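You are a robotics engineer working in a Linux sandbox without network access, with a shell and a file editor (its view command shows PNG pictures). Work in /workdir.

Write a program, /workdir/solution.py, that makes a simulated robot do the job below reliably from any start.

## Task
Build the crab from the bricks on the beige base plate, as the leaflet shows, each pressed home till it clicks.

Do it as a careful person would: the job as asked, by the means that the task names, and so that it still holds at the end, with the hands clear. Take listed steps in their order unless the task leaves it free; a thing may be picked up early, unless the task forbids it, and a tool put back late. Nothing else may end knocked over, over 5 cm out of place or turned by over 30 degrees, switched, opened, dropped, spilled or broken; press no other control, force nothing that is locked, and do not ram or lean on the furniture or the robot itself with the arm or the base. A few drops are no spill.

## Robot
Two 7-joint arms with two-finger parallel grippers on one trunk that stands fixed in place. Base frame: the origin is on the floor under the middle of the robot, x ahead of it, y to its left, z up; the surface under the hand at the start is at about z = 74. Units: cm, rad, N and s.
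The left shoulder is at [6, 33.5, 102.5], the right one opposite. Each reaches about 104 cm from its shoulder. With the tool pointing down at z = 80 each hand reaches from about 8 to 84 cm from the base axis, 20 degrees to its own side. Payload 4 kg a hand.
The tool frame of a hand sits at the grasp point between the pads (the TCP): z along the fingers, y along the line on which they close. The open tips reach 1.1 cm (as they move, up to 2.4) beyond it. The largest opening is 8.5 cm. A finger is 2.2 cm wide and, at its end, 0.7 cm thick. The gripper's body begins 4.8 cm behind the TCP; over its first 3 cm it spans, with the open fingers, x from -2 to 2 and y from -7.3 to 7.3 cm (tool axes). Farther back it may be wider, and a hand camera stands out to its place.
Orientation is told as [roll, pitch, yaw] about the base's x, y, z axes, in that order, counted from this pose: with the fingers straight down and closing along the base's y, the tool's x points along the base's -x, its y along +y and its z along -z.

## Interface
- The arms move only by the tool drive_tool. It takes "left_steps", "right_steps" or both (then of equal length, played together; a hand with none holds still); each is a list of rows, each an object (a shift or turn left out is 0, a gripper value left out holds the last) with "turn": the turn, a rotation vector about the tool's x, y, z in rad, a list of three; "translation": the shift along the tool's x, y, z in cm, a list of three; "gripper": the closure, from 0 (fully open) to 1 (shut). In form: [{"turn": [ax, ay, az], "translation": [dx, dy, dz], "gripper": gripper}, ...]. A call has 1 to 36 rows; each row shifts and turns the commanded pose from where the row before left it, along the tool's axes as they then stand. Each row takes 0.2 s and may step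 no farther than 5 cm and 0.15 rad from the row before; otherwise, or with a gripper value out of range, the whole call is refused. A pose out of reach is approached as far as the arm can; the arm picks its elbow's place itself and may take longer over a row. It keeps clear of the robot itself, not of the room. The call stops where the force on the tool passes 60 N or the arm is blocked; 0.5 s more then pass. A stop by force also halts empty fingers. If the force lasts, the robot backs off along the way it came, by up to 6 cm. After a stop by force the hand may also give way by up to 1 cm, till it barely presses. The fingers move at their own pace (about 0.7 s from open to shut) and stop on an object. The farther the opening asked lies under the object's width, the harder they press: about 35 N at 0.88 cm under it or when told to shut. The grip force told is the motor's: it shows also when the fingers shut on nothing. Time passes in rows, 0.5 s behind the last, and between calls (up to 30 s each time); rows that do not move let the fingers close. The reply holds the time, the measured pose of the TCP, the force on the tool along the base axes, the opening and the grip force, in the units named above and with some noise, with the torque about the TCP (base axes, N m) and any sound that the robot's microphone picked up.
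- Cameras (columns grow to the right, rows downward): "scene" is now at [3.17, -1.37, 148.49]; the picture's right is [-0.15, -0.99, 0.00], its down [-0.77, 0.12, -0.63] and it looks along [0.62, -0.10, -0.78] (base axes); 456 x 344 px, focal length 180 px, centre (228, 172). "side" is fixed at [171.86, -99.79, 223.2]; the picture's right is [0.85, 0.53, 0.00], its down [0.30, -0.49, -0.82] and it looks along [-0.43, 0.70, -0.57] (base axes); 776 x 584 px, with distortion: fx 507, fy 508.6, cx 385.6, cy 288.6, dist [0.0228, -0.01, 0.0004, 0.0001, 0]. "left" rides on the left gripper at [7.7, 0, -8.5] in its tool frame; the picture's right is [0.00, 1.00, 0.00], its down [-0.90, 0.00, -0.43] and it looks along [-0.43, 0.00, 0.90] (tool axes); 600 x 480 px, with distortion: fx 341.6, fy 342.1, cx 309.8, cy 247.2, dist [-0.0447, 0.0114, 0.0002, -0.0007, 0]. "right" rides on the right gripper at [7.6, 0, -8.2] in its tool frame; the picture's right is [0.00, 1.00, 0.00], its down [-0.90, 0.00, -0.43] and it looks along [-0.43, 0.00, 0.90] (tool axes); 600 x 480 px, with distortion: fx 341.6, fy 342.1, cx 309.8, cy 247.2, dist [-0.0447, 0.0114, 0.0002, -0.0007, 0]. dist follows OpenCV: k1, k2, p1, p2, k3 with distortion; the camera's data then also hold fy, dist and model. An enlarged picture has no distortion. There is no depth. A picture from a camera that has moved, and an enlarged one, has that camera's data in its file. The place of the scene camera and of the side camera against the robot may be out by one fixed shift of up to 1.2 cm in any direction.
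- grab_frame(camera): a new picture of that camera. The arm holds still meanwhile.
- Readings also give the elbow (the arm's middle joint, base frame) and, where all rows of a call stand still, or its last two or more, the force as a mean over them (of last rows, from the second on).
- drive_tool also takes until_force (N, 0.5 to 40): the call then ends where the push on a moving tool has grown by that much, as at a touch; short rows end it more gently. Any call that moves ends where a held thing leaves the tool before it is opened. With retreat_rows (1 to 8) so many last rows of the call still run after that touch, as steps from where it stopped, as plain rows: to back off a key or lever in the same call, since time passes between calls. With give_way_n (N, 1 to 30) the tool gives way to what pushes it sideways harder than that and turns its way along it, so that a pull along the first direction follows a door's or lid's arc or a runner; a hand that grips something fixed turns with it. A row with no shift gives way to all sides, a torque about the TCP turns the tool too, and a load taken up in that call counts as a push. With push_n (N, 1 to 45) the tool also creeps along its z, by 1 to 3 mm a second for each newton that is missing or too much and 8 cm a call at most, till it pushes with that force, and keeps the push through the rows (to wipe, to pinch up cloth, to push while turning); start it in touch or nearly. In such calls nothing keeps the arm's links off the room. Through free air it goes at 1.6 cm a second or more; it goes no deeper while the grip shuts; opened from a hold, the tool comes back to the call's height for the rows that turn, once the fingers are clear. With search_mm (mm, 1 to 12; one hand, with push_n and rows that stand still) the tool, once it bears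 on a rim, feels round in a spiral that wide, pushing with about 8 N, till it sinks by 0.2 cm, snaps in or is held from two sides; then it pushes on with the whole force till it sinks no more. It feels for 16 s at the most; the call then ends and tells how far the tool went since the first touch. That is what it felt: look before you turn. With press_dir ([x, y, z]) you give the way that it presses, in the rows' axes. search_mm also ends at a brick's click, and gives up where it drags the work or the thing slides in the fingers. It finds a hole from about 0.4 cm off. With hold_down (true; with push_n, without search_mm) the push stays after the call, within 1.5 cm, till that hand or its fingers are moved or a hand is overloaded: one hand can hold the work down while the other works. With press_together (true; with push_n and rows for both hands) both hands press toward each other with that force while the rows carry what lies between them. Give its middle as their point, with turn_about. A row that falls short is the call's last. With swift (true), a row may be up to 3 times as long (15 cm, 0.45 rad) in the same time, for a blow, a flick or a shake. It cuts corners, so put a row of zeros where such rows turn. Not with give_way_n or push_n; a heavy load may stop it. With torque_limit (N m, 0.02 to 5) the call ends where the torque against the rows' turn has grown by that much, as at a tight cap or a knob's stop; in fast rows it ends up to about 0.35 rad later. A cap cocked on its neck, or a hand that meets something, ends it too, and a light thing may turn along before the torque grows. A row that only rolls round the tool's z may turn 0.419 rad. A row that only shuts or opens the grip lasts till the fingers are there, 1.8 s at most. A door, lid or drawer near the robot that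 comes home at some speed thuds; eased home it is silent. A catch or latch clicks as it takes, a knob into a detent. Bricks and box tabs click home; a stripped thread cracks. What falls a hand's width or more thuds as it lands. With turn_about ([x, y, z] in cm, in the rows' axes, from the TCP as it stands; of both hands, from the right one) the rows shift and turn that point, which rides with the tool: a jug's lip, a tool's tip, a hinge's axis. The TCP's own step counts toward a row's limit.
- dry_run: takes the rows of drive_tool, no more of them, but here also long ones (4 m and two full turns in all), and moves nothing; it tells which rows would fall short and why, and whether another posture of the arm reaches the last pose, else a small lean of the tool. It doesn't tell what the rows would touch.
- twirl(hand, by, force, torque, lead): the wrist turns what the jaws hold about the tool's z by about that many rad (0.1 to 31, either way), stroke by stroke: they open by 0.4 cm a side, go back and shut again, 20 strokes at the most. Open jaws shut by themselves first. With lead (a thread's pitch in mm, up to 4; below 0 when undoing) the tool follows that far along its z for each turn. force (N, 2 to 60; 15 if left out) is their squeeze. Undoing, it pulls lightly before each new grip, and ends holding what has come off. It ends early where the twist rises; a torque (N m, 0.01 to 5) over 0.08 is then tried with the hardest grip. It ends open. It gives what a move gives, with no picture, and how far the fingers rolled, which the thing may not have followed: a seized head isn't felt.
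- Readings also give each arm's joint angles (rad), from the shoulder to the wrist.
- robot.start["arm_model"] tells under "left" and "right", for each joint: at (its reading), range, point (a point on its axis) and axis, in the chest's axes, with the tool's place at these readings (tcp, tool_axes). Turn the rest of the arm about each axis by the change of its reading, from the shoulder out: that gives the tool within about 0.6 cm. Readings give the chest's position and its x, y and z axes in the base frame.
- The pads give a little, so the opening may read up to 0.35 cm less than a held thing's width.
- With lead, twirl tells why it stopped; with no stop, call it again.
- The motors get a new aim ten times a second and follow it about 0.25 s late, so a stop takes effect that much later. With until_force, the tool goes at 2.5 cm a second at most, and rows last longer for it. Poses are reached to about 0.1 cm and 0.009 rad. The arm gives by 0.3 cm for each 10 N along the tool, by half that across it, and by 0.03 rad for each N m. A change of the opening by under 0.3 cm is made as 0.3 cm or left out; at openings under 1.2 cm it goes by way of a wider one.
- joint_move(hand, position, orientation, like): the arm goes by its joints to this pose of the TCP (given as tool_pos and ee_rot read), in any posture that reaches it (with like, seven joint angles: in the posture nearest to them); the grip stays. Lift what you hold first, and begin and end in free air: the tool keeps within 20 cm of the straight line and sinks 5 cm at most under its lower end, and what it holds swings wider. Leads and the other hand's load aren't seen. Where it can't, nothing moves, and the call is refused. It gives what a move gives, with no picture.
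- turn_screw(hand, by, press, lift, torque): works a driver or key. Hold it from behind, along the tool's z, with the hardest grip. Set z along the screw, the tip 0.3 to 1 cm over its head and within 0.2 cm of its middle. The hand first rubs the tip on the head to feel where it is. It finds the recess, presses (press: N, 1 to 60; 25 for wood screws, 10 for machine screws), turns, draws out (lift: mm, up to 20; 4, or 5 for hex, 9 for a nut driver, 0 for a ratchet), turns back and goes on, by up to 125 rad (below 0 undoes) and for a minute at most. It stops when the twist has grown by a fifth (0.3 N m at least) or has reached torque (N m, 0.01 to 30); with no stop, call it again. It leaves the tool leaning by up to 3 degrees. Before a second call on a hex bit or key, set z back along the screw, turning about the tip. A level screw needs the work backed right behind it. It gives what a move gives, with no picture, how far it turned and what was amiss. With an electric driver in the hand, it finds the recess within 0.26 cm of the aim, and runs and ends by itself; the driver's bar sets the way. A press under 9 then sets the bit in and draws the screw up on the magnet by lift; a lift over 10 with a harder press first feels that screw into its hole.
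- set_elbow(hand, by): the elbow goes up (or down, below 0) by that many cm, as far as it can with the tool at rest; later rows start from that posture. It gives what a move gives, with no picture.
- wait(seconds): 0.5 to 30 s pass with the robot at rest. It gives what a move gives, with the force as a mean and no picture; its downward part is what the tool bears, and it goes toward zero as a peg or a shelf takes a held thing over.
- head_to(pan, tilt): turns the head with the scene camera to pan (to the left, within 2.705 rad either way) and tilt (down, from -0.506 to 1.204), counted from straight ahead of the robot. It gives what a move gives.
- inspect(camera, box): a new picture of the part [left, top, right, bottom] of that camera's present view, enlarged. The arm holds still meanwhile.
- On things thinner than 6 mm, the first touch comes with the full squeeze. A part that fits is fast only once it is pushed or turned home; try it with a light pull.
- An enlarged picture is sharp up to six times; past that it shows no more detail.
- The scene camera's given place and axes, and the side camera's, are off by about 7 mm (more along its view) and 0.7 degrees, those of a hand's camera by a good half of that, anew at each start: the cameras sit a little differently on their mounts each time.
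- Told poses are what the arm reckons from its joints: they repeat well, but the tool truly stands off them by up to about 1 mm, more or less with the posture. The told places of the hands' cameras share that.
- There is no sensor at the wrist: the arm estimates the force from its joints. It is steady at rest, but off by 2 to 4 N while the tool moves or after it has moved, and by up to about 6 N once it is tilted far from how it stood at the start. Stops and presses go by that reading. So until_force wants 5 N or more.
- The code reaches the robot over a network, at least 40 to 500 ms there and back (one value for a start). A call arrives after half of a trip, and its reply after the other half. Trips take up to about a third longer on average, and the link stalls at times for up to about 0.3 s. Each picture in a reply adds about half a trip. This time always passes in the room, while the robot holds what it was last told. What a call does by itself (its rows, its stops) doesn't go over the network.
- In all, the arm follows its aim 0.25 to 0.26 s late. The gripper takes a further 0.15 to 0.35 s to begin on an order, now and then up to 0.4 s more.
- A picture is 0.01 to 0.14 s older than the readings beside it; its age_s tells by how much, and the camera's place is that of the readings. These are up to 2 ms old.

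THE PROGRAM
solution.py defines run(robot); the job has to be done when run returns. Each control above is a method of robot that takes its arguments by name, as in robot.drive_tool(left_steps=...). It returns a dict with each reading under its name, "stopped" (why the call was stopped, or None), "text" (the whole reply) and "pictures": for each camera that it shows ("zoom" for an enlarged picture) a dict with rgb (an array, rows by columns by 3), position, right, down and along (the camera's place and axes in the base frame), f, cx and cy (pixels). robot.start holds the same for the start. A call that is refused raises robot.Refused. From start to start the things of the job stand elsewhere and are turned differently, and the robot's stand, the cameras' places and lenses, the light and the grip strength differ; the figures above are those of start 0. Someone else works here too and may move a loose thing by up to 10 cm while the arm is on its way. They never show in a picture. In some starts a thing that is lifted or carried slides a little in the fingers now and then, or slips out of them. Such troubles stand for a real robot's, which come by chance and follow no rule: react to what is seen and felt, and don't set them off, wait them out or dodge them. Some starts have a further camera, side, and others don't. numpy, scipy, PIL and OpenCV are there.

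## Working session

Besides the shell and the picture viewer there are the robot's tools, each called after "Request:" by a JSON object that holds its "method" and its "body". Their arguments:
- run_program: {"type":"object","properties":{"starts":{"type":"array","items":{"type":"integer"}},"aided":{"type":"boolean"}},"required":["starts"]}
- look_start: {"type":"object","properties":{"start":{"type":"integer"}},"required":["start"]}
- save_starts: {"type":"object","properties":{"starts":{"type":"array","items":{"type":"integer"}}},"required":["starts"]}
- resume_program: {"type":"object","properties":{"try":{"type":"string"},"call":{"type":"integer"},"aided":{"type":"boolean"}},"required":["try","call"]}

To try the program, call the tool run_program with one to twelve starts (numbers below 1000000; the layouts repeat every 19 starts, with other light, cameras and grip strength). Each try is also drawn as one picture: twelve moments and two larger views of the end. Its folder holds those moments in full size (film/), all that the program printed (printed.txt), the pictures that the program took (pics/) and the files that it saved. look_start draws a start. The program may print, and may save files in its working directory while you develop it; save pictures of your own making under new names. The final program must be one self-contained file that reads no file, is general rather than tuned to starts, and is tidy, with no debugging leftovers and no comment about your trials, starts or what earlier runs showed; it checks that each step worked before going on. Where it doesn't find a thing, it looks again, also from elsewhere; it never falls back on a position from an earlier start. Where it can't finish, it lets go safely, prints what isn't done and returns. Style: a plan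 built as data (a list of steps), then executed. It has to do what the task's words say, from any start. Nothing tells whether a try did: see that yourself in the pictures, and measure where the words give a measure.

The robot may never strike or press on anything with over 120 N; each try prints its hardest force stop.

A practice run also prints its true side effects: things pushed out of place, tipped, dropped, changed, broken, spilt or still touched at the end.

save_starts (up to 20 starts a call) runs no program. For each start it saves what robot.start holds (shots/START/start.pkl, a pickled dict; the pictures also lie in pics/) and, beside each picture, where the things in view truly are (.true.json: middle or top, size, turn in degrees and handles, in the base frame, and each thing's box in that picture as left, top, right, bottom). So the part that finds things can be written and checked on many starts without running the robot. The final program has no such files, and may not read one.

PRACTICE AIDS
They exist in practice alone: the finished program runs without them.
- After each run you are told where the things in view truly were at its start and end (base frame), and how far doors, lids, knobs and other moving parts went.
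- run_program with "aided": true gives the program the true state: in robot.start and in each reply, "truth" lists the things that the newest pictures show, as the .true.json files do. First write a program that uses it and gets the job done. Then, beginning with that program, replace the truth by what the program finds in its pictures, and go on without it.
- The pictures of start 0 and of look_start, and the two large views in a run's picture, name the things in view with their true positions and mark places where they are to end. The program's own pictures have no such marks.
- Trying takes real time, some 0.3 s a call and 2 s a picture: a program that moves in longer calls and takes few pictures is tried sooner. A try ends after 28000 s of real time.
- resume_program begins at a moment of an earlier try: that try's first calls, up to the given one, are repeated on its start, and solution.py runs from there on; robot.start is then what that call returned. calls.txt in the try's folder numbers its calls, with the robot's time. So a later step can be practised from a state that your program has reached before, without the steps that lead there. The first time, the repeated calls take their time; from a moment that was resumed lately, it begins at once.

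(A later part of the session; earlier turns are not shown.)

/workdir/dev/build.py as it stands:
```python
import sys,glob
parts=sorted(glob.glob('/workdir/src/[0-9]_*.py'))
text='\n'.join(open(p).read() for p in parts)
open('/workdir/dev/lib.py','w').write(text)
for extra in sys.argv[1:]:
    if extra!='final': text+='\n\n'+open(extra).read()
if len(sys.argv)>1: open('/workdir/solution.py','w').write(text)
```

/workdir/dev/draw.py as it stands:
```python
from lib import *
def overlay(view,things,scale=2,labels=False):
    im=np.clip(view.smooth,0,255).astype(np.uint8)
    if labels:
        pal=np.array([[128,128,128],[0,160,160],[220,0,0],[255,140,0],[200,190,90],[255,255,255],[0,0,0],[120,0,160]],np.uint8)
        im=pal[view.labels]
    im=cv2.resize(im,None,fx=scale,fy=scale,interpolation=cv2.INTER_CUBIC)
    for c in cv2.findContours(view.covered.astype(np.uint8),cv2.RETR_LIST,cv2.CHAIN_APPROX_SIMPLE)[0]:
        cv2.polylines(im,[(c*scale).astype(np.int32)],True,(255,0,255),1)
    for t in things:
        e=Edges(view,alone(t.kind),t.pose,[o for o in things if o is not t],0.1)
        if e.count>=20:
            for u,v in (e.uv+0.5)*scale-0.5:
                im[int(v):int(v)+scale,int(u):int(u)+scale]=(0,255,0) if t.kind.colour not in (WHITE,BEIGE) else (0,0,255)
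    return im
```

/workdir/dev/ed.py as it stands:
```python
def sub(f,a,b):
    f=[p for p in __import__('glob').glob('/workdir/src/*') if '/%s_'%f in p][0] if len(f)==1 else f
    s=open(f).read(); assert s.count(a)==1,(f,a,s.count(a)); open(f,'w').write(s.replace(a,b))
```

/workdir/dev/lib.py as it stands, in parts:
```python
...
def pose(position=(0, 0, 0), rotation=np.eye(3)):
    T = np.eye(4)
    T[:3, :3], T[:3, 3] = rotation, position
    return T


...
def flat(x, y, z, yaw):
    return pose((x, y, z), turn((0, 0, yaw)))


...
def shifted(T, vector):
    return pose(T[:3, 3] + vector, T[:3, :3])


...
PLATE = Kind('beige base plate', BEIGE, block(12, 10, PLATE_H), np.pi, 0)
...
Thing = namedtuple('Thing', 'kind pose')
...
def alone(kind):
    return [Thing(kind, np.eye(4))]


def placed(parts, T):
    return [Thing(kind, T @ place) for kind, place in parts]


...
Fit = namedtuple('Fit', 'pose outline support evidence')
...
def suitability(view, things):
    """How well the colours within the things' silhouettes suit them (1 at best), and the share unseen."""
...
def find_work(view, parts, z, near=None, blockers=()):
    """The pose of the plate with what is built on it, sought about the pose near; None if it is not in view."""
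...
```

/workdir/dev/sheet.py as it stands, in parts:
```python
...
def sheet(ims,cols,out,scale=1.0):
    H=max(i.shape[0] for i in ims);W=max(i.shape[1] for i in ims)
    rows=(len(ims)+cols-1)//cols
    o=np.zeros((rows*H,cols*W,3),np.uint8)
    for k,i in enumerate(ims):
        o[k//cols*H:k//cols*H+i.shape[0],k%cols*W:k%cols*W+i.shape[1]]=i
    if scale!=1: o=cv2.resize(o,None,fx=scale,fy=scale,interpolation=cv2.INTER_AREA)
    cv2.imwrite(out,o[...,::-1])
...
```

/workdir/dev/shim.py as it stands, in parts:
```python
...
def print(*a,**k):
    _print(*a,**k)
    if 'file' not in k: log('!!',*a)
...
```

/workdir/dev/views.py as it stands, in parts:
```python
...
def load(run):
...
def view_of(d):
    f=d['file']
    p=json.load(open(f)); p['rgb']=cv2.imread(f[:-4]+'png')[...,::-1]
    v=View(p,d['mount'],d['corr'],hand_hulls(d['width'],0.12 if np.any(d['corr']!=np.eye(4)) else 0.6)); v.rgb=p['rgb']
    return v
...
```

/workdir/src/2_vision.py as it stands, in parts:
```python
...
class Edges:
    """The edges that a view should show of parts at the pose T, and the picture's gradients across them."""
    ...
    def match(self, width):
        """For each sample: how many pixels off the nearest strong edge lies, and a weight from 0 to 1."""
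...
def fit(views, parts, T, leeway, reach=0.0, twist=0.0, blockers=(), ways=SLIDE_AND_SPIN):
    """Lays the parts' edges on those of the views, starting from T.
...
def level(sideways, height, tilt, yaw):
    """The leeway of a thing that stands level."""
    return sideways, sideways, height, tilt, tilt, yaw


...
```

Request:
{"method": "run_program", "body": {"starts": [0,3,4,5,6,7]}}

```text
start 0: the program ran to its end; ended at 657 s after 268 calls; force stops 0; side effects: none; picture: runs/021_start0/film.png
truly, at the start (base frame, cm): beige base plate middle [73.2, -11.7, 74.5], turned -109.0 degrees; white two-by-four brick middle [71.0, 26.2, 75.2], turned 81.0 degrees; white two-by-four brick middle [72.0, 11.1, 75.2], turned -96.0 degrees; red two-by-three sloped brick middle [71.3, -50.0, 75.2], turned -76.0 degrees; red two-by-three sloped brick middle [79.3, 17.2, 75.2], turned -66.0 degrees; red two-by-three sloped brick middle [75.0, -30.1, 75.2], turned 60.0 degrees; red two-by-three sloped brick middle [60.7, -46.5, 75.2], turned -77.0 degrees; orange two-by-four brick middle [78.1, 8.6, 75.2], turned -74.0 degrees; orange two-by-four brick middle [55.0, 8.2, 75.2], turned 96.0 degrees; orange two-by-two sloped brick middle [54.8, -30.0, 75.2], turned 73.0 degrees; orange two-by-two sloped brick middle [71.1, 19.5, 75.2], turned -89.0 degrees; red two-by-six brick middle [83.6, -29.8, 75.2], turned -86.0 degrees; red two-by-six brick middle [66.8, -33.2, 75.2], turned -84.0 degrees; red two-by-six brick middle [65.4, 15.7, 75.2], turned -85.0 degrees; red two-by-four brick middle [87.2, 26.6, 75.2], turned 66.0 degrees; red two-by-four sloped brick middle [64.6, 28.3, 75.2], turned -10.0 degrees
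truly, at the end (base frame, cm): beige base plate middle [73.2, -11.7, 74.5], turned -109.0 degrees; white two-by-four brick middle [71.0, 26.2, 75.2], turned 81.0 degrees; white two-by-four brick middle [72.0, 11.1, 75.2], turned -96.0 degrees; red two-by-three sloped brick middle [71.3, -50.0, 75.2], turned -76.0 degrees; red two-by-three sloped brick middle [79.3, 17.2, 75.2], turned -66.0 degrees; red two-by-three sloped brick middle [75.0, -30.1, 75.2], turned 60.0 degrees; red two-by-three sloped brick middle [60.7, -46.5, 75.2], turned -77.0 degrees; orange two-by-four brick middle [78.1, 8.6, 75.2], turned -74.0 degrees; orange two-by-four brick middle [55.0, 8.2, 75.2], turned 96.0 degrees; orange two-by-two sloped brick middle [54.8, -30.0, 75.2], turned 73.0 degrees; orange two-by-two sloped brick middle [71.1, 19.5, 75.2], turned -89.0 degrees; red two-by-six brick middle [83.6, -29.8, 75.2], turned -86.0 degrees; red two-by-six brick middle [66.8, -33.2, 75.2], turned -84.0 degrees; red two-by-six brick middle [65.4, 15.7, 75.2], turned -85.0 degrees; red two-by-four brick middle [87.2, 26.6, 75.2], turned 66.0 degrees; red two-by-four sloped brick middle [64.6, 28.3, 75.2], turned -10.0 degrees
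trying again, as the right camera showed too little to steer by
trying again, as the right camera showed too little to steer by
trying again, as the right camera showed too little to steer by
trying again, as the right camera showed too little to steer by
trying again, as the right camera showed too little to steer by
trying again, as the right camera showed too little to steer by
trying again, as the right camera showed too little to steer by
trying again, as the right camera showed too little to steer by
trying again, as the right camera showed too little to steer by
trying again, as the right camera showed too little to steer by
trying again, as the right camera showed too little to steer by
trying again, as the right camera showed too little to steer by
giving up, as the same step failed 12 times
not done: the white 2x4 brick of step 2
not done: the white 2x4 brick of step 2
not done: the red 2x3 sloped brick of step 3
not done: the red 2x3 sloped brick of step 3
not done: the red 2x3 sloped brick of step 4
not done: the red 2x3 sloped brick of step 4
not done: the orange 2x4 brick of step 5
not done: the orange 2x4 brick of step 5
not done: the orange 2x2 sloped brick of step 6
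not done: the orange 2x2 sloped brick of step 6
not done: the red 2x6 brick of step 7
not done: the red 2x6 brick of step 8
not done: the red 2x6 brick of step 8
not done: the red 2x4 brick of step 9
not done: the red 2x4 sloped brick of step 10
not done: the red 2x4 sloped brick of step 10
not done: the white 2x2 brick of step 11
not done: the white 2x2 brick of step 11
not done: the black round brick of step 12
not done: the black round brick of step 12

start 3: the program ran to its end; ended at 1082 s after 569 calls; force stops 0; side effects: none; picture: runs/021_start3/film.png
truly, at the start (base frame, cm): beige base plate middle [71.3, -13.4, 74.5], turned -112.0 degrees; white two-by-four brick middle [71.1, 28.9, 75.2], turned 81.0 degrees; white two-by-four brick middle [71.8, 8.1, 75.2], turned -80.0 degrees; red two-by-three sloped brick middle [66.5, -51.6, 75.2], turned -74.0 degrees; red two-by-three sloped brick middle [87.8, 14.3, 75.2], turned -89.0 degrees; red two-by-three sloped brick middle [81.4, -34.0, 75.2], turned 69.0 degrees; red two-by-three sloped brick middle [60.3, -46.2, 75.2], turned -105.0 degrees; orange two-by-four brick middle [81.0, 4.1, 75.2], turned -70.0 degrees; orange two-by-four brick middle [55.8, 4.0, 75.2], turned 76.0 degrees; orange two-by-two sloped brick middle [53.6, -30.8, 75.2], turned 98.0 degrees; orange two-by-two sloped brick middle [72.8, 21.0, 75.2], turned -106.0 degrees; red two-by-six brick middle [71.5, -32.3, 75.2], turned -87.0 degrees; red two-by-six brick middle [65.8, -31.6, 75.2], turned -89.0 degrees; red two-by-six brick middle [64.7, 9.6, 75.2], turned -94.0 degrees; red two-by-four brick middle [89.0, 25.3, 75.2], turned 128.0 degrees; red two-by-four sloped brick middle [62.9, 29.7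, 75.2], turned -2.0 degrees
truly, at the end (base frame, cm): beige base plate middle [60.8, -15.4, 74.5], turned -130.0 degrees; white two-by-four brick middle [65.7, -19.6, 75.8], turned 49.0 degrees; white two-by-four brick middle [60.8, -15.4, 75.8], turned -131.0 degrees; red two-by-three sloped brick middle [62.1, -23.8, 75.8], turned -130.0 degrees; red two-by-three sloped brick middle [57.2, -19.7, 75.8], turned -131.0 degrees; red two-by-three sloped brick middle [64.5, -11.2, 75.8], turned 49.0 degrees; red two-by-three sloped brick middle [69.3, -15.3, 75.8], turned 49.0 degrees; orange two-by-four brick middle [54.1, -16.0, 75.8], turned -40.0 degrees; orange two-by-four brick middle [60.3, -8.7, 75.8], turned 140.0 degrees; orange two-by-two sloped brick middle [59.1, -7.6, 77.7], turned 140.0 degrees; orange two-by-two sloped brick middle [52.9, -14.9, 77.7], turned 139.0 degrees; red two-by-six brick middle [61.2, -19.9, 77.7], turned -40.0 degrees; red two-by-six brick middle [63.3, -17.5, 77.7], turned -41.0 degrees; red two-by-six brick middle [65.4, -15.1, 77.7], turned -41.0 degrees; red two-by-four brick middle [64.5, -18.5, 79.7], turned 139.0 degrees; red two-by-four sloped brick middle [62.4, -21.0, 79.7], turned -131.0 degrees
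trying again, as the fingers missed the red 2x3 sloped brick
trying again, as the red 2x3 sloped brick is not where it was seen

start 4: the program ran to its end; ended at 1181 s after 550 calls; force stops 0; side effects: none; picture: runs/021_start4/film.png
truly, at the start (base frame, cm): beige base plate middle [68.2, -11.6, 74.5], turned -117.0 degrees; white two-by-four brick middle [72.6, 25.8, 75.2], turned 81.0 degrees; white two-by-four brick middle [65.2, 7.2, 75.2], turned -103.0 degrees; red two-by-three sloped brick middle [61.2, -50.8, 75.2], turned -86.0 degrees; red two-by-three sloped brick middle [85.8, 9.7, 75.2], turned -115.0 degrees; red two-by-three sloped brick middle [78.0, -29.9, 75.2], turned 100.0 degrees; red two-by-three sloped brick middle [64.7, -43.0, 75.2], turned -93.0 degrees; orange two-by-four brick middle [78.6, 8.2, 75.2], turned -68.0 degrees; orange two-by-four brick middle [52.8, 1.7, 75.2], turned 94.0 degrees; orange two-by-two sloped brick middle [56.2, -29.8, 75.2], turned 104.0 degrees; orange two-by-two sloped brick middle [76.3, 17.3, 75.2], turned -70.0 degrees; red two-by-six brick middle [72.2, -32.7, 75.2], turned -92.0 degrees; red two-by-six brick middle [64.4, -33.4, 75.2], turned -80.0 degrees; red two-by-six brick middle [64.7, 17.0, 75.2], turned -90.0 degrees; red two-by-four brick middle [91.5, 24.1, 75.2], turned 93.0 degrees; red two-by-four sloped brick middle [64.7, 29.4, 75.2], turned -26.0 degrees
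truly, at the end (base frame, cm): beige base plate middle [58.6, -16.9, 74.5], turned -98.0 degrees; white two-by-four brick middle [58.6, -16.9, 75.8], turned 82.0 degrees; white two-by-four brick middle [65.0, -17.9, 75.8], turned -98.0 degrees; red two-by-three sloped brick middle [59.4, -11.4, 75.8], turned 82.0 degrees; red two-by-three sloped brick middle [57.8, -22.5, 75.8], turned -98.0 degrees; red two-by-three sloped brick middle [64.2, -23.4, 75.8], turned -98.0 degrees; red two-by-three sloped brick middle [65.8, -12.3, 75.8], turned 82.0 degrees; orange two-by-four brick middle [53.2, -21.0, 75.8], turned 172.0 degrees; orange two-by-four brick middle [54.6, -11.5, 75.8], turned 172.0 degrees; orange two-by-two sloped brick middle [53.0, -11.3, 77.7], turned 172.0 degrees; orange two-by-two sloped brick middle [51.6, -20.8, 77.7], turned 172.0 degrees; red two-by-six brick middle [61.3, -20.6, 77.7], turned -8.0 degrees; red two-by-six brick middle [61.8, -17.4, 77.7], turned -8.0 degrees; red two-by-six brick middle [62.3, -14.2, 77.7], turned -8.0 degrees; red two-by-four brick middle [63.4, -17.6, 79.6], turned 172.0 degrees; red two-by-four sloped brick middle [62.9, -20.8, 79.7], turned -98.0 degrees

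start 5: the program ran to its end; ended at 1188 s after 598 calls; force stops 0; side effects: none; picture: runs/021_start5/film.png
truly, at the start (base frame, cm): beige base plate middle [72.7, -10.2, 74.5], turned -121.0 degrees; white two-by-four brick middle [84.8, 14.6, 75.2], turned 94.0 degrees; white two-by-four brick middle [71.9, 11.6, 75.2], turned -96.0 degrees; red two-by-three sloped brick middle [54.7, -48.3, 75.2], turned -120.0 degrees; red two-by-three sloped brick middle [79.2, 17.7, 75.2], turned -86.0 degrees; red two-by-three sloped brick middle [79.5, -33.0, 75.2], turned 104.0 degrees; red two-by-three sloped brick middle [61.3, -42.4, 75.2], turned -94.0 degrees; orange two-by-four brick middle [77.7, 7.4, 75.2], turned -79.0 degrees; orange two-by-four brick middle [56.6, 9.3, 75.2], turned 85.0 degrees; orange two-by-two sloped brick middle [54.2, -23.4, 75.2], turned 75.0 degrees; orange two-by-two sloped brick middle [62.9, 22.3, 75.2], turned -91.0 degrees; red two-by-six brick middle [70.2, -33.0, 75.2], turned -91.0 degrees; red two-by-six brick middle [64.5, -29.9, 75.2], turned -100.0 degrees; red two-by-six brick middle [65.1, 12.4, 75.2], turned -71.0 degrees; red two-by-four brick middle [80.5, 27.0, 75.2], turned 80.0 degrees; red two-by-four sloped brick middle [64.5, 31.2, 75.2], turned -37.0 degrees
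truly, at the end (base frame, cm): beige base plate middle [59.5, -13.9, 74.5], turned -110.0 degrees; white two-by-four brick middle [59.5, -13.9, 75.8], turned 70.0 degrees; white two-by-four brick middle [65.5, -16.0, 75.8], turned 70.0 degrees; red two-by-three sloped brick middle [61.4, -8.6, 75.8], turned 70.0 degrees; red two-by-three sloped brick middle [57.6, -19.1, 75.8], turned -110.0 degrees; red two-by-three sloped brick middle [63.6, -21.3, 75.8], turned -110.0 degrees; red two-by-three sloped brick middle [67.4, -10.7, 75.8], turned 70.0 degrees; orange two-by-four brick middle [53.4, -16.8, 75.8], turned -20.0 degrees; orange two-by-four brick middle [56.6, -7.7, 75.8], turned 160.0 degrees; orange two-by-two sloped brick middle [55.1, -7.2, 77.7], turned 160.0 degrees; orange two-by-two sloped brick middle [51.9, -16.2, 77.7], turned 160.0 degrees; red two-by-six brick middle [63.6, -11.9, 77.7], turned -20.0 degrees; red two-by-six brick middle [62.5, -14.9, 77.7], turned -20.0 degrees; red two-by-six brick middle [61.4, -18.0, 77.7], turned -20.0 degrees; red two-by-four brick middle [64.0, -15.5, 79.7], turned 160.0 degrees; red two-by-four sloped brick middle [62.9, -18.5, 79.7], turned -110.0 degrees
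trying again, as the fingers missed the white 2x4 brick
trying again, as the white 2x4 brick is not where it was seen
trying again, as the white 2x2 brick did not go home

start 6: the program ran to its end; ended at 1063 s after 588 calls; force stops 0; side effects: none; picture: runs/021_start6/film.png
truly, at the start (base frame, cm): beige base plate middle [65.8, -11.0, 74.5], turned -88.0 degrees; white two-by-four brick middle [71.2, 27.8, 75.2], turned 85.0 degrees; white two-by-four brick middle [71.7, 11.1, 75.2], turned -91.0 degrees; red two-by-three sloped brick middle [58.9, -38.6, 75.2], turned -101.0 degrees; red two-by-three sloped brick middle [78.0, 18.7, 75.2], turned -94.0 degrees; red two-by-three sloped brick middle [78.4, -26.3, 75.2], turned 104.0 degrees; red two-by-three sloped brick middle [65.2, -38.9, 75.2], turned -76.0 degrees; orange two-by-four brick middle [84.6, 10.0, 75.2], turned -57.0 degrees; orange two-by-four brick middle [57.3, 6.2, 75.2], turned 61.0 degrees; orange two-by-two sloped brick middle [59.6, -28.0, 75.2], turned 64.0 degrees; orange two-by-two sloped brick middle [71.1, 19.7, 75.2], turned -98.0 degrees; red two-by-six brick middle [72.0, -31.1, 75.2], turned -91.0 degrees; red two-by-six brick middle [66.5, -28.0, 75.2], turned -94.0 degrees; red two-by-six brick middle [64.9, 14.6, 75.2], turned -75.0 degrees; red two-by-four brick middle [86.7, 20.2, 75.2], turned 107.0 degrees; red two-by-four sloped brick middle [63.8, 29.2, 75.2], turned 4.0 degrees
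truly, at the end (base frame, cm): beige base plate middle [59.1, -11.2, 74.5], turned -84.0 degrees; white two-by-four brick middle [65.5, -10.5, 75.8], turned 96.0 degrees; white two-by-four brick middle [59.1, -11.2, 75.8], turned -84.0 degrees; red two-by-three sloped brick middle [64.9, -4.9, 75.8], turned 96.0 degrees; red two-by-three sloped brick middle [59.7, -16.7, 75.8], turned -84.0 degrees; red two-by-three sloped brick middle [66.0, -16.1, 75.8], turned -84.0 degrees; red two-by-three sloped brick middle [58.5, -5.6, 75.8], turned 96.0 degrees; orange two-by-four brick middle [54.8, -16.4, 75.8], turned 6.0 degrees; orange two-by-four brick middle [53.8, -6.9, 75.8], turned 6.0 degrees; orange two-by-two sloped brick middle [52.2, -7.0, 77.7], turned -174.0 degrees; orange two-by-two sloped brick middle [53.2, -16.6, 77.7], turned -174.0 degrees; red two-by-six brick middle [62.6, -14.0, 77.7], turned 6.0 degrees; red two-by-six brick middle [62.3, -10.8, 77.7], turned 6.0 degrees; red two-by-six brick middle [62.0, -7.6, 77.7], turned 6.0 degrees; red two-by-four brick middle [63.9, -10.7, 79.7], turned -174.0 degrees; red two-by-four sloped brick middle [64.2, -13.8, 79.7], turned -84.0 degrees
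trying again, as the fingers missed the red 2x6 brick

start 7: the program ran to its end; ended at 1140 s after 598 calls; force stops 0; side effects: none; picture: runs/021_start7/film.png
truly, at the start (base frame, cm): beige base plate middle [73.1, -12.8, 74.5], turned -80.0 degrees; white two-by-four brick middle [72.4, 27.1, 75.2], turned 79.0 degrees; white two-by-four brick middle [72.1, 8.2, 75.2], turned -93.0 degrees; red two-by-three sloped brick middle [66.0, -51.0, 75.2], turned -72.0 degrees; red two-by-three sloped brick middle [78.0, 15.3, 75.2], turned -63.0 degrees; red two-by-three sloped brick middle [82.4, -30.8, 75.2], turned 101.0 degrees; red two-by-three sloped brick middle [60.2, -42.3, 75.2], turned -117.0 degrees; orange two-by-four brick middle [81.0, 4.6, 75.2], turned -92.0 degrees; orange two-by-four brick middle [53.3, 4.8, 75.2], turned 60.0 degrees; orange two-by-two sloped brick middle [57.9, -33.7, 75.2], turned 71.0 degrees; orange two-by-two sloped brick middle [65.3, 22.6, 75.2], turned -128.0 degrees; red two-by-six brick middle [71.8, -32.9, 75.2], turned -80.0 degrees; red two-by-six brick middle [65.5, -30.7, 75.2], turned -94.0 degrees; red two-by-six brick middle [65.7, 8.5, 75.2], turned -76.0 degrees; red two-by-four brick middle [85.6, 19.1, 75.2], turned 103.0 degrees; red two-by-four sloped brick middle [65.8, 30.1, 75.2], turned 8.0 degrees
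truly, at the end (base frame, cm): beige base plate middle [59.6, -13.5, 74.5], turned -85.0 degrees; white two-by-four brick middle [66.0, -12.9, 75.8], turned -85.0 degrees; white two-by-four brick middle [59.6, -13.5, 75.8], turned -85.0 degrees; red two-by-three sloped brick middle [59.1, -7.9, 75.8], turned 95.0 degrees; red two-by-three sloped brick middle [66.5, -18.5, 75.8], turned -85.0 degrees; red two-by-three sloped brick middle [60.1, -19.1, 75.8], turned -85.0 degrees; red two-by-three sloped brick middle [65.5, -7.3, 75.8], turned 95.0 degrees; orange two-by-four brick middle [55.3, -18.7, 75.8], turned -175.0 degrees; orange two-by-four brick middle [54.4, -9.1, 75.8], turned 5.0 degrees; orange two-by-two sloped brick middle [52.8, -9.3, 77.7], turned -175.0 degrees; orange two-by-two sloped brick middle [53.7, -18.8, 77.7], turned -175.0 degrees; red two-by-six brick middle [62.5, -10.0, 77.7], turned 5.0 degrees; red two-by-six brick middle [62.8, -13.2, 77.7], turned 5.0 degrees; red two-by-six brick middle [63.1, -16.4, 77.7], turned 5.0 degrees; red two-by-four brick middle [64.4, -13.1, 79.6], turned -175.0 degrees; red two-by-four sloped brick middle [64.7, -16.3, 79.7], turned -85.0 degrees
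trying again, as the fingers missed the red 2x6 brick
trying again, as the left hand did not get where it was sent
trying again, as the red 2x4 sloped brick slipped out of the fingers
trying again, as the black round brick slipped out of the fingers
```

```bash
cd /workdir; dev/R runs/021_start{3,4,5,6,7}; dev/S 0 45 runs/021_start0 | grep -v "^\."
```

```text
runs/021_start3 t 1082 grip 27.7 Fmax 28 ['end #569 1631s real, cpu 101']
  clicks 11111111111111111111 presses 00000000010110000000 rings 11111111111111111111
   3 #126 the fingers missed the red 2x3 sloped; #129 the red 2x3 sloped is not where it was seen
runs/021_start4 t 1181 grip 20.7 Fmax 43 ['end #550 1711s real, cpu 92']
  clicks 11111111111111111111 presses 00000000000110100000 rings 11111112111111111122
runs/021_start5 t 1188 grip 41.8 Fmax 43 ['end #598 1906s real, cpu 116']
  clicks 11111111111111111111 presses 00000000000110000000 rings 11111111121111114512
   0 #54 the fingers missed the white 2x4; #59 the white 2x4 is not where it was seen
   17 #510 the white 2x2 did not go home
runs/021_start6 t 1063 grip 25.7 Fmax 54 ['end #588 1648s real, cpu 102']
  clicks 11111111111111111111 presses 00000002000110100000 rings 14111121111111111112
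   11 #330 the fingers missed the red 2x6
runs/021_start7 t 1140 grip 27.3 Fmax 29 ['end #598 1757s real, cpu 123']
  clicks 11111111111111111111 presses 00000000000110000000 rings 11112111211111312143
   12 #344 the fingers missed the red 2x6
   15 left#442; #442 the left hand did not get where it was sent; #443 the red 2x4 sloped slipped out of the fingers
   18 left#536; #536 the black round slipped out of the fingers
> survey 0 1 #2 2s
 saw #5 6 of 5 plate (72.91 -11.56 73.82 y-109.0 t.9)
 saw #8 11 of 15 plate (73.69 -12.09 73.71 y-108.5 t.5)
< survey [view#5,view#8]
> tune left #8 17s
 saw #12 7 of 17
 saw #14 7 of 17
 saw #16 6 of 17
 calibration [.443 .2023 -.4693 .0053 .0019 .0008] table 74.07549214717488
> tune right #16 42s
 saw #21 1 of 18
 saw #23 1 of 18
 saw #25 1 of 16
 calibration None table 73.99517716810048
!! trying again as the right camera showed too little to steer by
> survey 2.19 3 #25 66s
 saw #27 6 of 16 plate (73.12 -11.64 73.74 y-109.2 t1.5)
 saw #29 5 of 18 plate (73.48 -12.07 73.76 y-108.9 t.5)
 saw #31 4 of 19 plate (73.57 -11.19 73.64 y-108.9 t.7)
 saw #34 11 of 20 plate (73.50 -11.63 74.00 y-108.4 t.2)
 saw #36 7 of 20
 saw #38 8 of 20 plate (73.35 -11.65 74.07 y-108.5 t.1)
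< survey [view#27,view#29,view#31,view#34]
> tune right #38 116s
 saw #43 1 of 20
 saw #45 4 of 19
```

```bash
cd /workdir && python dev/views.py runs/021_start0 21 23 25 27; cat > dev/t15.py <<'E'
import sys; sys.path.insert(0,'/workdir/dev')
from views import *
import lib
D=load('runs/021_start0'); ims=[]
_f=lib.fit
def f(*a,**k):
    r=_f(*a,**k); print('  ',a[2][:3,3].round(2),r.pose[:3,3].round(2),np.round(r[1:],2),np.round(suitability(a[0][0],[Thing(PLATE,r.pose)]),2)); return r
lib.fit=f
for n in (21,23,25,27):
    d=D[n]; v=view_of(d); print(n)
    W=find_work(v,alone(PLATE),d['table'],d['work'])
    ims+=[v.rgb.copy(),overlay(v,[],1,True)]
sheet(ims,4,'dev/a.png')
E
python dev/t15.py
```

```text
21
   [ 73.44 -11.34  74.  ] [ 73.63 -11.47  73.94] [   0.58    0.34 -264.51] [0.77 0.25]
   [ 73.63 -11.47  73.94] [ 73.63 -11.47  73.91] [   0.59    0.34 -253.02] [0.77 0.25]
23
   [ 73.44 -11.59  74.  ] [ 73.34 -11.73  73.98] [   0.7     0.34 -148.9 ] [0.69 0.5 ]
   [ 73.34 -11.73  73.98] [ 73.35 -11.72  74.01] [   0.72    0.34 -151.24] [0.69 0.5 ]
25
   [ 72.94 -12.09  74.  ] [ 72.93 -12.17  74.05] [   0.56    0.33 -275.1 ] [0.66 0.25]
   [ 72.93 -12.17  74.05] [ 72.93 -12.17  74.07] [   0.56    0.33 -267.13] [0.66 0.25]
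27
   [ 73.19 -11.84  74.  ] [ 72.88 -11.63  73.89] [  0.52   0.47 225.09] [0.73 0.25]
   [ 72.88 -11.63  73.89] [ 73.14 -11.63  73.73] [  0.5    0.49 267.35] [0.78 0.25]
```

View /workdir/dev/a.png

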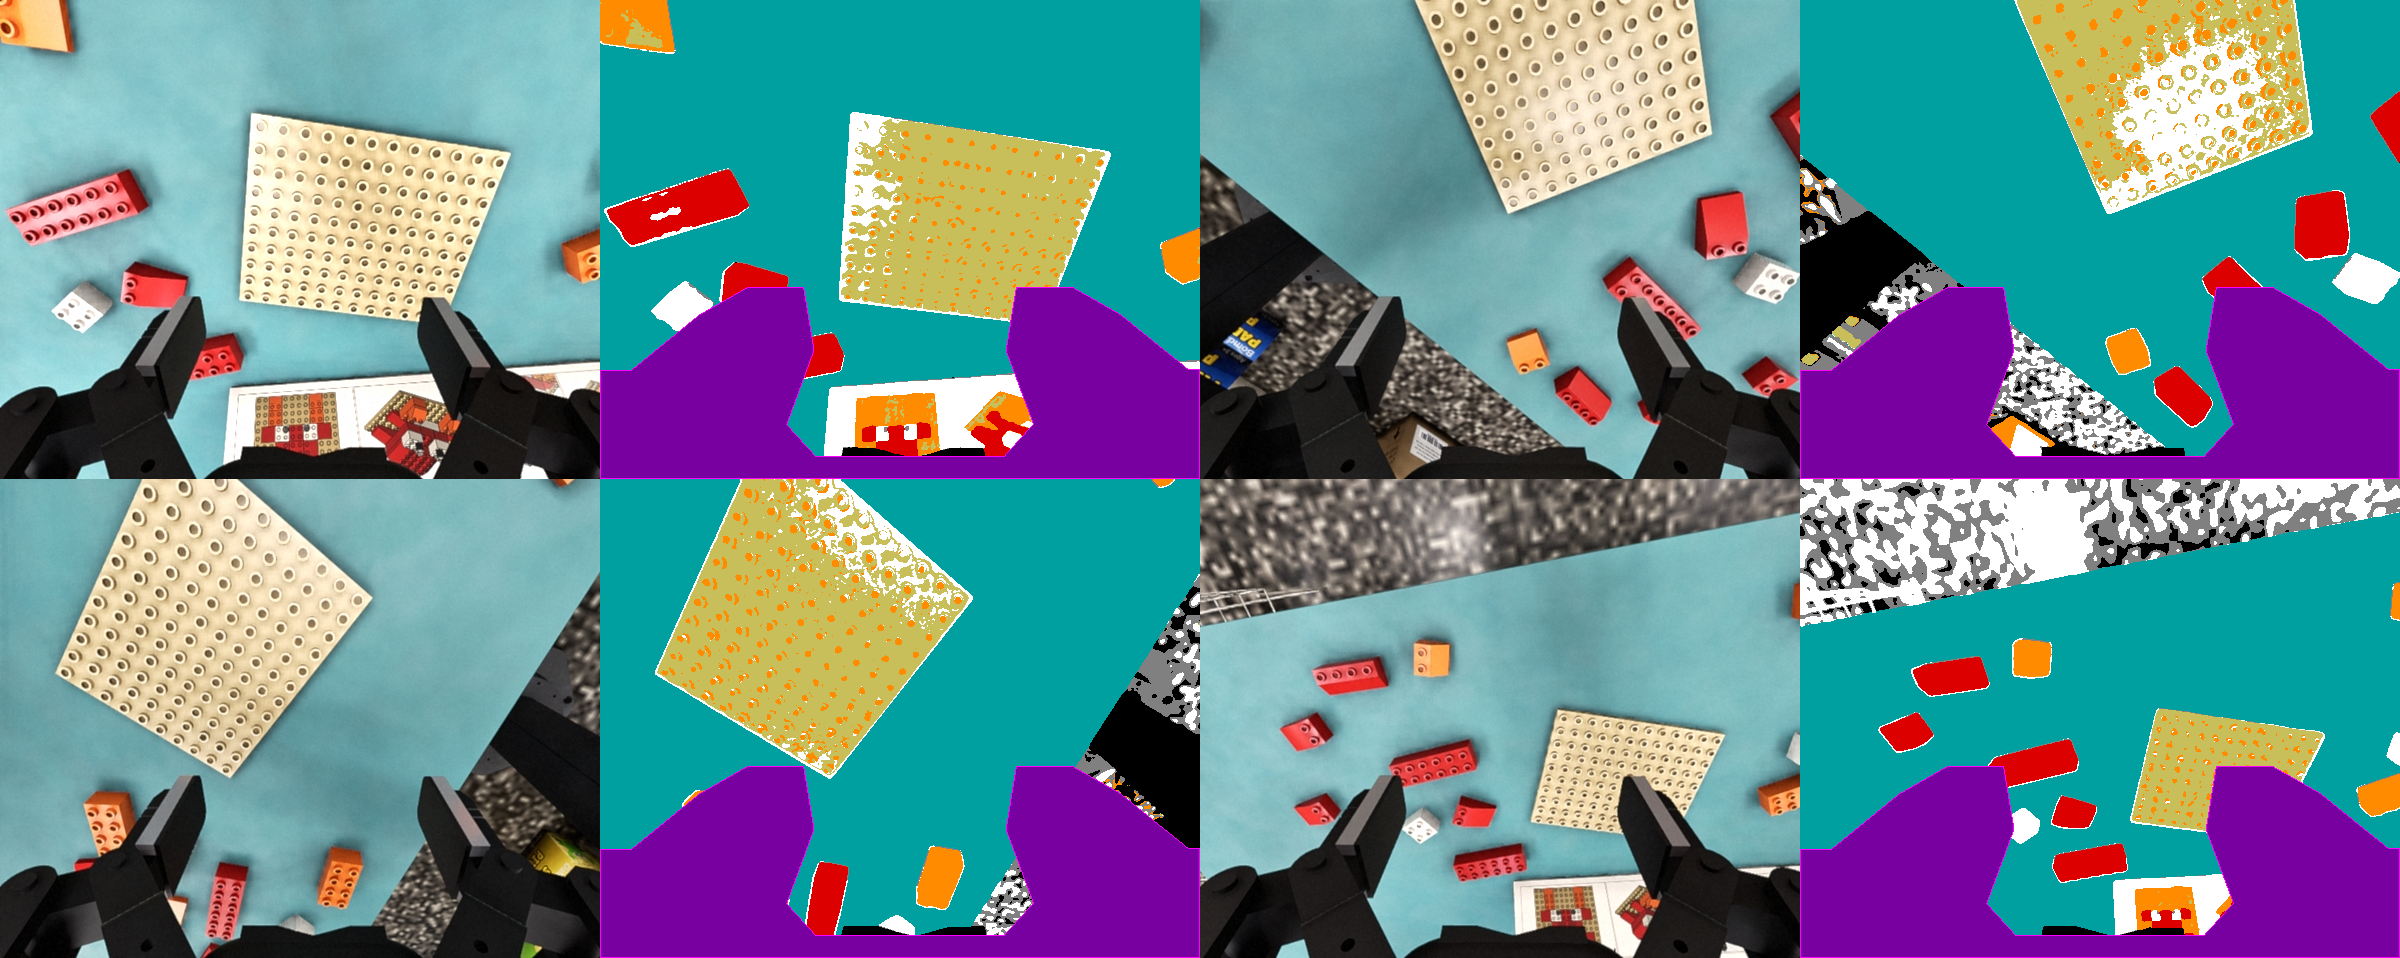

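```bash
cd /workdir && cat > dev/t15.py <<'E'
import sys; sys.path.insert(0,'/workdir/dev')
from views import *
D=load('runs/021_start0'); ims=[]
for n,T,(x0,y0) in ((21,flat(73.63,-11.47,73.91,np.radians(-109)),(240,105)),(25,flat(72.93,-12.17,74.07,np.radians(-109)),(140,90))):
    d=D[n]; v=view_of(d)
    r=fit([v],alone(PLATE),T,level(1,.3,.01,.05),.3,.02); print(r[1:])
    e=Edges(v,alone(PLATE),r.pose,[],.1); o,w=e.match(.04); print(w[~e.body].mean(), np.percentile(e.gradient[~e.body].max(axis=1),[10,50,90]))
    ims+=[cv2.resize(v.rgb[y0:y0+150,x0:x0+150],None,fx=5,fy=5,interpolation=cv2.INTER_CUBIC),overlay(v,[Thing(PLATE,r.pose)],5)[y0*5:y0*5+750,x0*5:x0*5+750]]
sheet(ims,2,'dev/a.png')
E
python dev/t15.py
```

```text
(np.float64(0.5872852269815031), np.float64(0.34186372961344524), np.float64(-239.8702516149249))
0.3033094397898498 [ 6.60072279 26.98125458 85.92746048]
(np.float64(0.5510718253650058), np.float64(0.3296620990293142), np.float64(-281.1405901798313))
0.3047711862937631 [ 4.84548144 21.64547253 86.91617508]
```

View /workdir/dev/a.png

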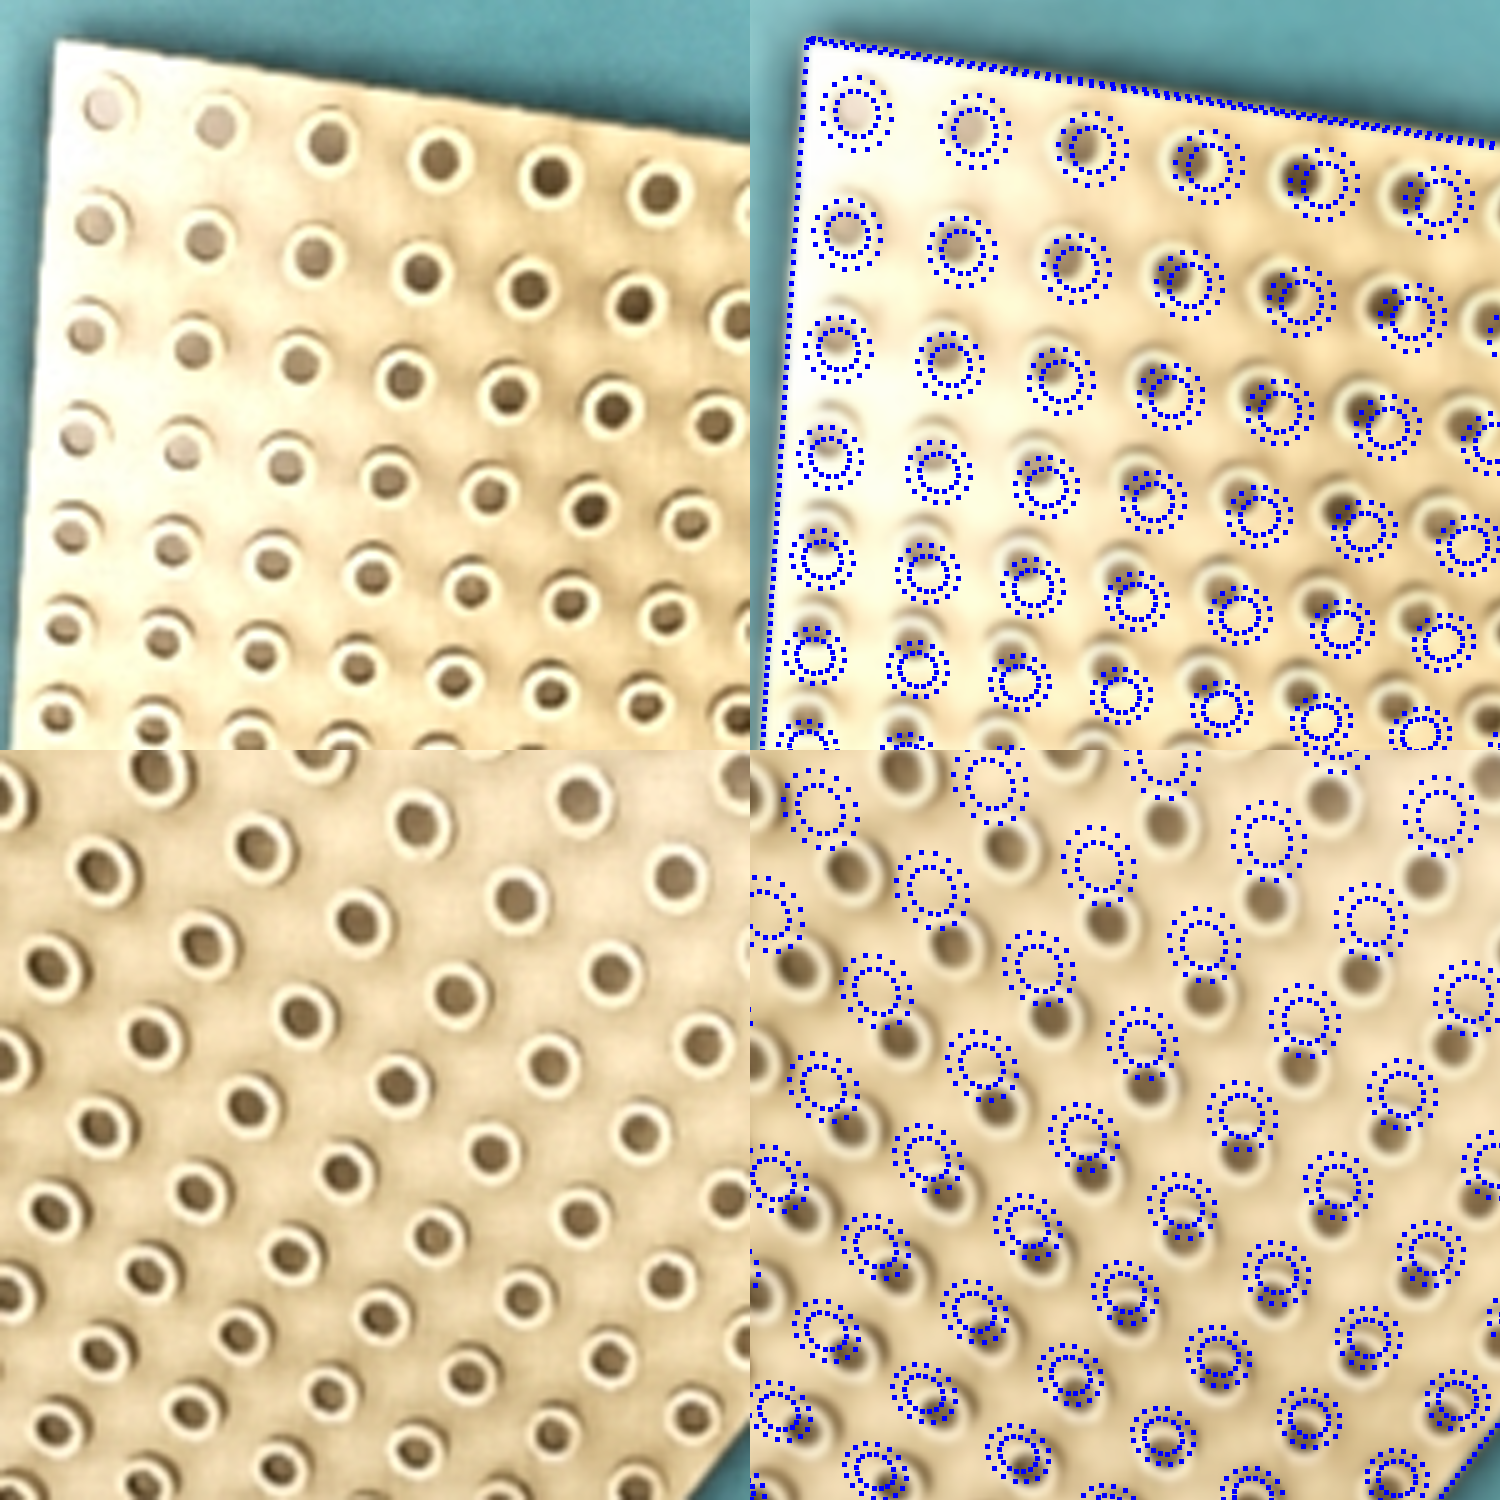

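```bash
cd /workdir && python - <<'E'
import sys; sys.path.insert(0,'dev')
from ed import sub
sub('2',"""    for reach in (0.6, 0.2):
        result = fit([view], parts, guess, level(1, 0.3, 0.01, 0.05), reach, reach / 20, blockers)
        guess = result.pose
    if result.outline > 0.45 and result.evidence > 30 and suitability(view, placed(parts, guess))[0] > 0.4:
        return guess
    return None
""","""    if suitability(view, placed(parts, guess))[0] < 0.3:
        return None
    # A camera that sits nearer or farther than told shows the plate at another size.
    results, sight = [], view.eye - guess[:3, 3]
    for lift in (0, -0.5, 0.5, -1, 1):
        result = Fit(shifted(guess, lift * sight / sight[2]), 0, 0, 0)
        for reach in (0.6, 0.2):
            result = fit([view], parts, result.pose, level(1, 0.3, 0.01, 0.05), reach, reach / 20, blockers)
        results.append(result)
        if result.support > 0.55:
            break
    T, outline, _, evidence = max(results, key=lambda result: result.evidence)
    return T if outline > 0.45 and evidence > 30 and suitability(view, placed(parts, T))[0] > 0.4 else None
""")
E
python dev/build.py; cat > dev/t16.py <<'E'
import sys,time; sys.path.insert(0,'/workdir/dev')
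from views import *
import lib
_f=lib.fit; R=[]
def f(*a,**k):
    r=_f(*a,**k); R.append(r); return r
lib.fit=f
for run in sys.argv[1:]:
  D=load(run); out=[]
  for n in [n for n in D if n<=38]:
    d=D[n]; v=view_of(d); R.clear(); t=time.time()
    W=find_work(v,alone(PLATE),d['table'],d['work'])
    r=max(R,key=lambda r:r.evidence) if R else None
    out.append('%d:'%n+('-' if r is None else '%s%d z%.1f s%.2f'%('ok' if W is not None else 'NO',len(R)//2,r.pose[2,3]-74,r.support)))
  print(run[-7:],*out)
E
python dev/t16.py runs/021_start* runs/020*
```

```text
_start0 5:ok2 z-1.1 s0.59 8:ok1 z-0.3 s0.64 12:NO5 z1.1 s0.00 14:NO5 z0.1 s0.00 16:ok1 z-0.2 s0.67 21:ok4 z-1.2 s0.73 23:ok4 z-1.2 s0.77 25:ok4 z-1.3 s0.78 27:ok2 z-1.1 s0.60 29:ok2 z-0.9 s0.63 31:ok2 z-1.1 s0.68 34:ok1 z0.0 s0.65 36:ok1 z0.0 s0.77 38:ok1 z0.1 s0.70
_start3 5:ok1 z-0.1 s0.66 8:ok5 z-0.7 s0.55 12:- 14:- 16:ok1 z-0.2 s0.60 21:ok1 z-0.2 s0.79 23:ok1 z-0.2 s0.76 25:ok1 z-0.2 s0.81 27:ok1 z0.1 s0.66 29:ok1 z0.1 s0.78 31:ok1 z0.0 s0.74 34:ok5 z-0.8 s0.54 36:NO5 z-1.0 s0.34 38:ok5 z0.1 s0.55
_start4 5:ok1 z-0.5 s0.67 8:ok1 z-0.6 s0.64 12:NO5 z-1.0 s0.24 14:NO1 z0.1 s0.74 16:ok1 z-0.3 s0.65 21:ok1 z-0.3 s0.59 23:ok2 z-0.4 s0.78 25:ok2 z-0.4 s0.76 27:ok1 z-0.1 s0.67 29:ok1 z-0.1 s0.78 31:ok1 z-0.0 s0.74 34:ok1 z0.0 s0.65 36:NO5 z-1.0 s0.21 38:ok1 z0.1 s0.72
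_start5 5:ok1 z0.4 s0.68 8:ok1 z-0.3 s0.60 12:ok1 z-0.1 s0.75 14:- 16:ok1 z-0.3 s0.64 21:ok1 z0.0 s0.85 23:ok1 z-0.2 s0.82 25:ok1 z-0.1 s0.85 27:ok1 z0.1 s0.67 29:ok1 z0.1 s0.79 31:ok1 z0.0 s0.78 34:ok1 z0.0 s0.60 36:NO5 z-0.0 s0.20 38:ok1 z0.1 s0.67
_start6 5:ok1 z-0.1 s0.61 8:ok1 z-0.2 s0.63 12:NO1 z-0.0 s0.71 14:- 16:ok1 z-0.2 s0.60 21:ok1 z0.0 s0.75 23:ok1 z0.0 s0.74 25:ok1 z0.0 s0.75 27:ok1 z-0.0 s0.59 29:ok1 z-0.0 s0.72 31:ok1 z-0.0 s0.72 34:ok1 z-0.1 s0.63 36:NO5 z0.0 s0.00 38:ok1 z-0.1 s0.69
_start7 5:ok1 z-0.5 s0.67 8:ok1 z0.2 s0.67 12:NO5 z0.4 s0.40 14:- 16:ok1 z0.1 s0.71 21:ok1 z-0.4 s0.66 23:ok2 z-0.5 s0.78 25:ok2 z-0.6 s0.82 27:ok1 z-0.2 s0.67 29:ok1 z-0.0 s0.80 31:ok1 z-0.2 s0.76 34:ok1 z0.0 s0.68 36:- 38:ok1 z0.0 s0.74
_start1 5:ok1 z0.3 s0.74 8:ok1 z-0.3 s0.62 12:NO5 z-0.9 s0.40 14:NO5 z1.1 s0.26 16:ok2 z-0.5 s0.59 21:ok1 z0.2 s0.82 23:ok1 z0.2 s0.79 25:ok1 z0.2 s0.81 27:ok1 z0.1 s0.73 29:ok1 z0.1 s0.85 31:ok1 z0.1 s0.81 34:ok1 z-0.0 s0.61 36:NO5 z-0.9 s0.48 38:ok1 z0.1 s0.70
_start2 5:ok5 z-1.1 s0.52 8:NO2 z-0.5 s0.55 12:ok1 z0.1 s0.58 14:NO5 z1.1 s0.54 16:ok1 z0.0 s0.61 21:ok1 z-0.4 s0.64 23:ok1 z-0.4 s0.57 25:ok1 z-0.4 s0.72 27:ok5 z-0.8 s0.53 29:ok1 z0.1 s0.63 31:ok1 z0.1 s0.58 34:ok1 z-0.4 s0.55 36:NO1 z0.1 s0.71 38:ok1 z0.1 s0.55
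```

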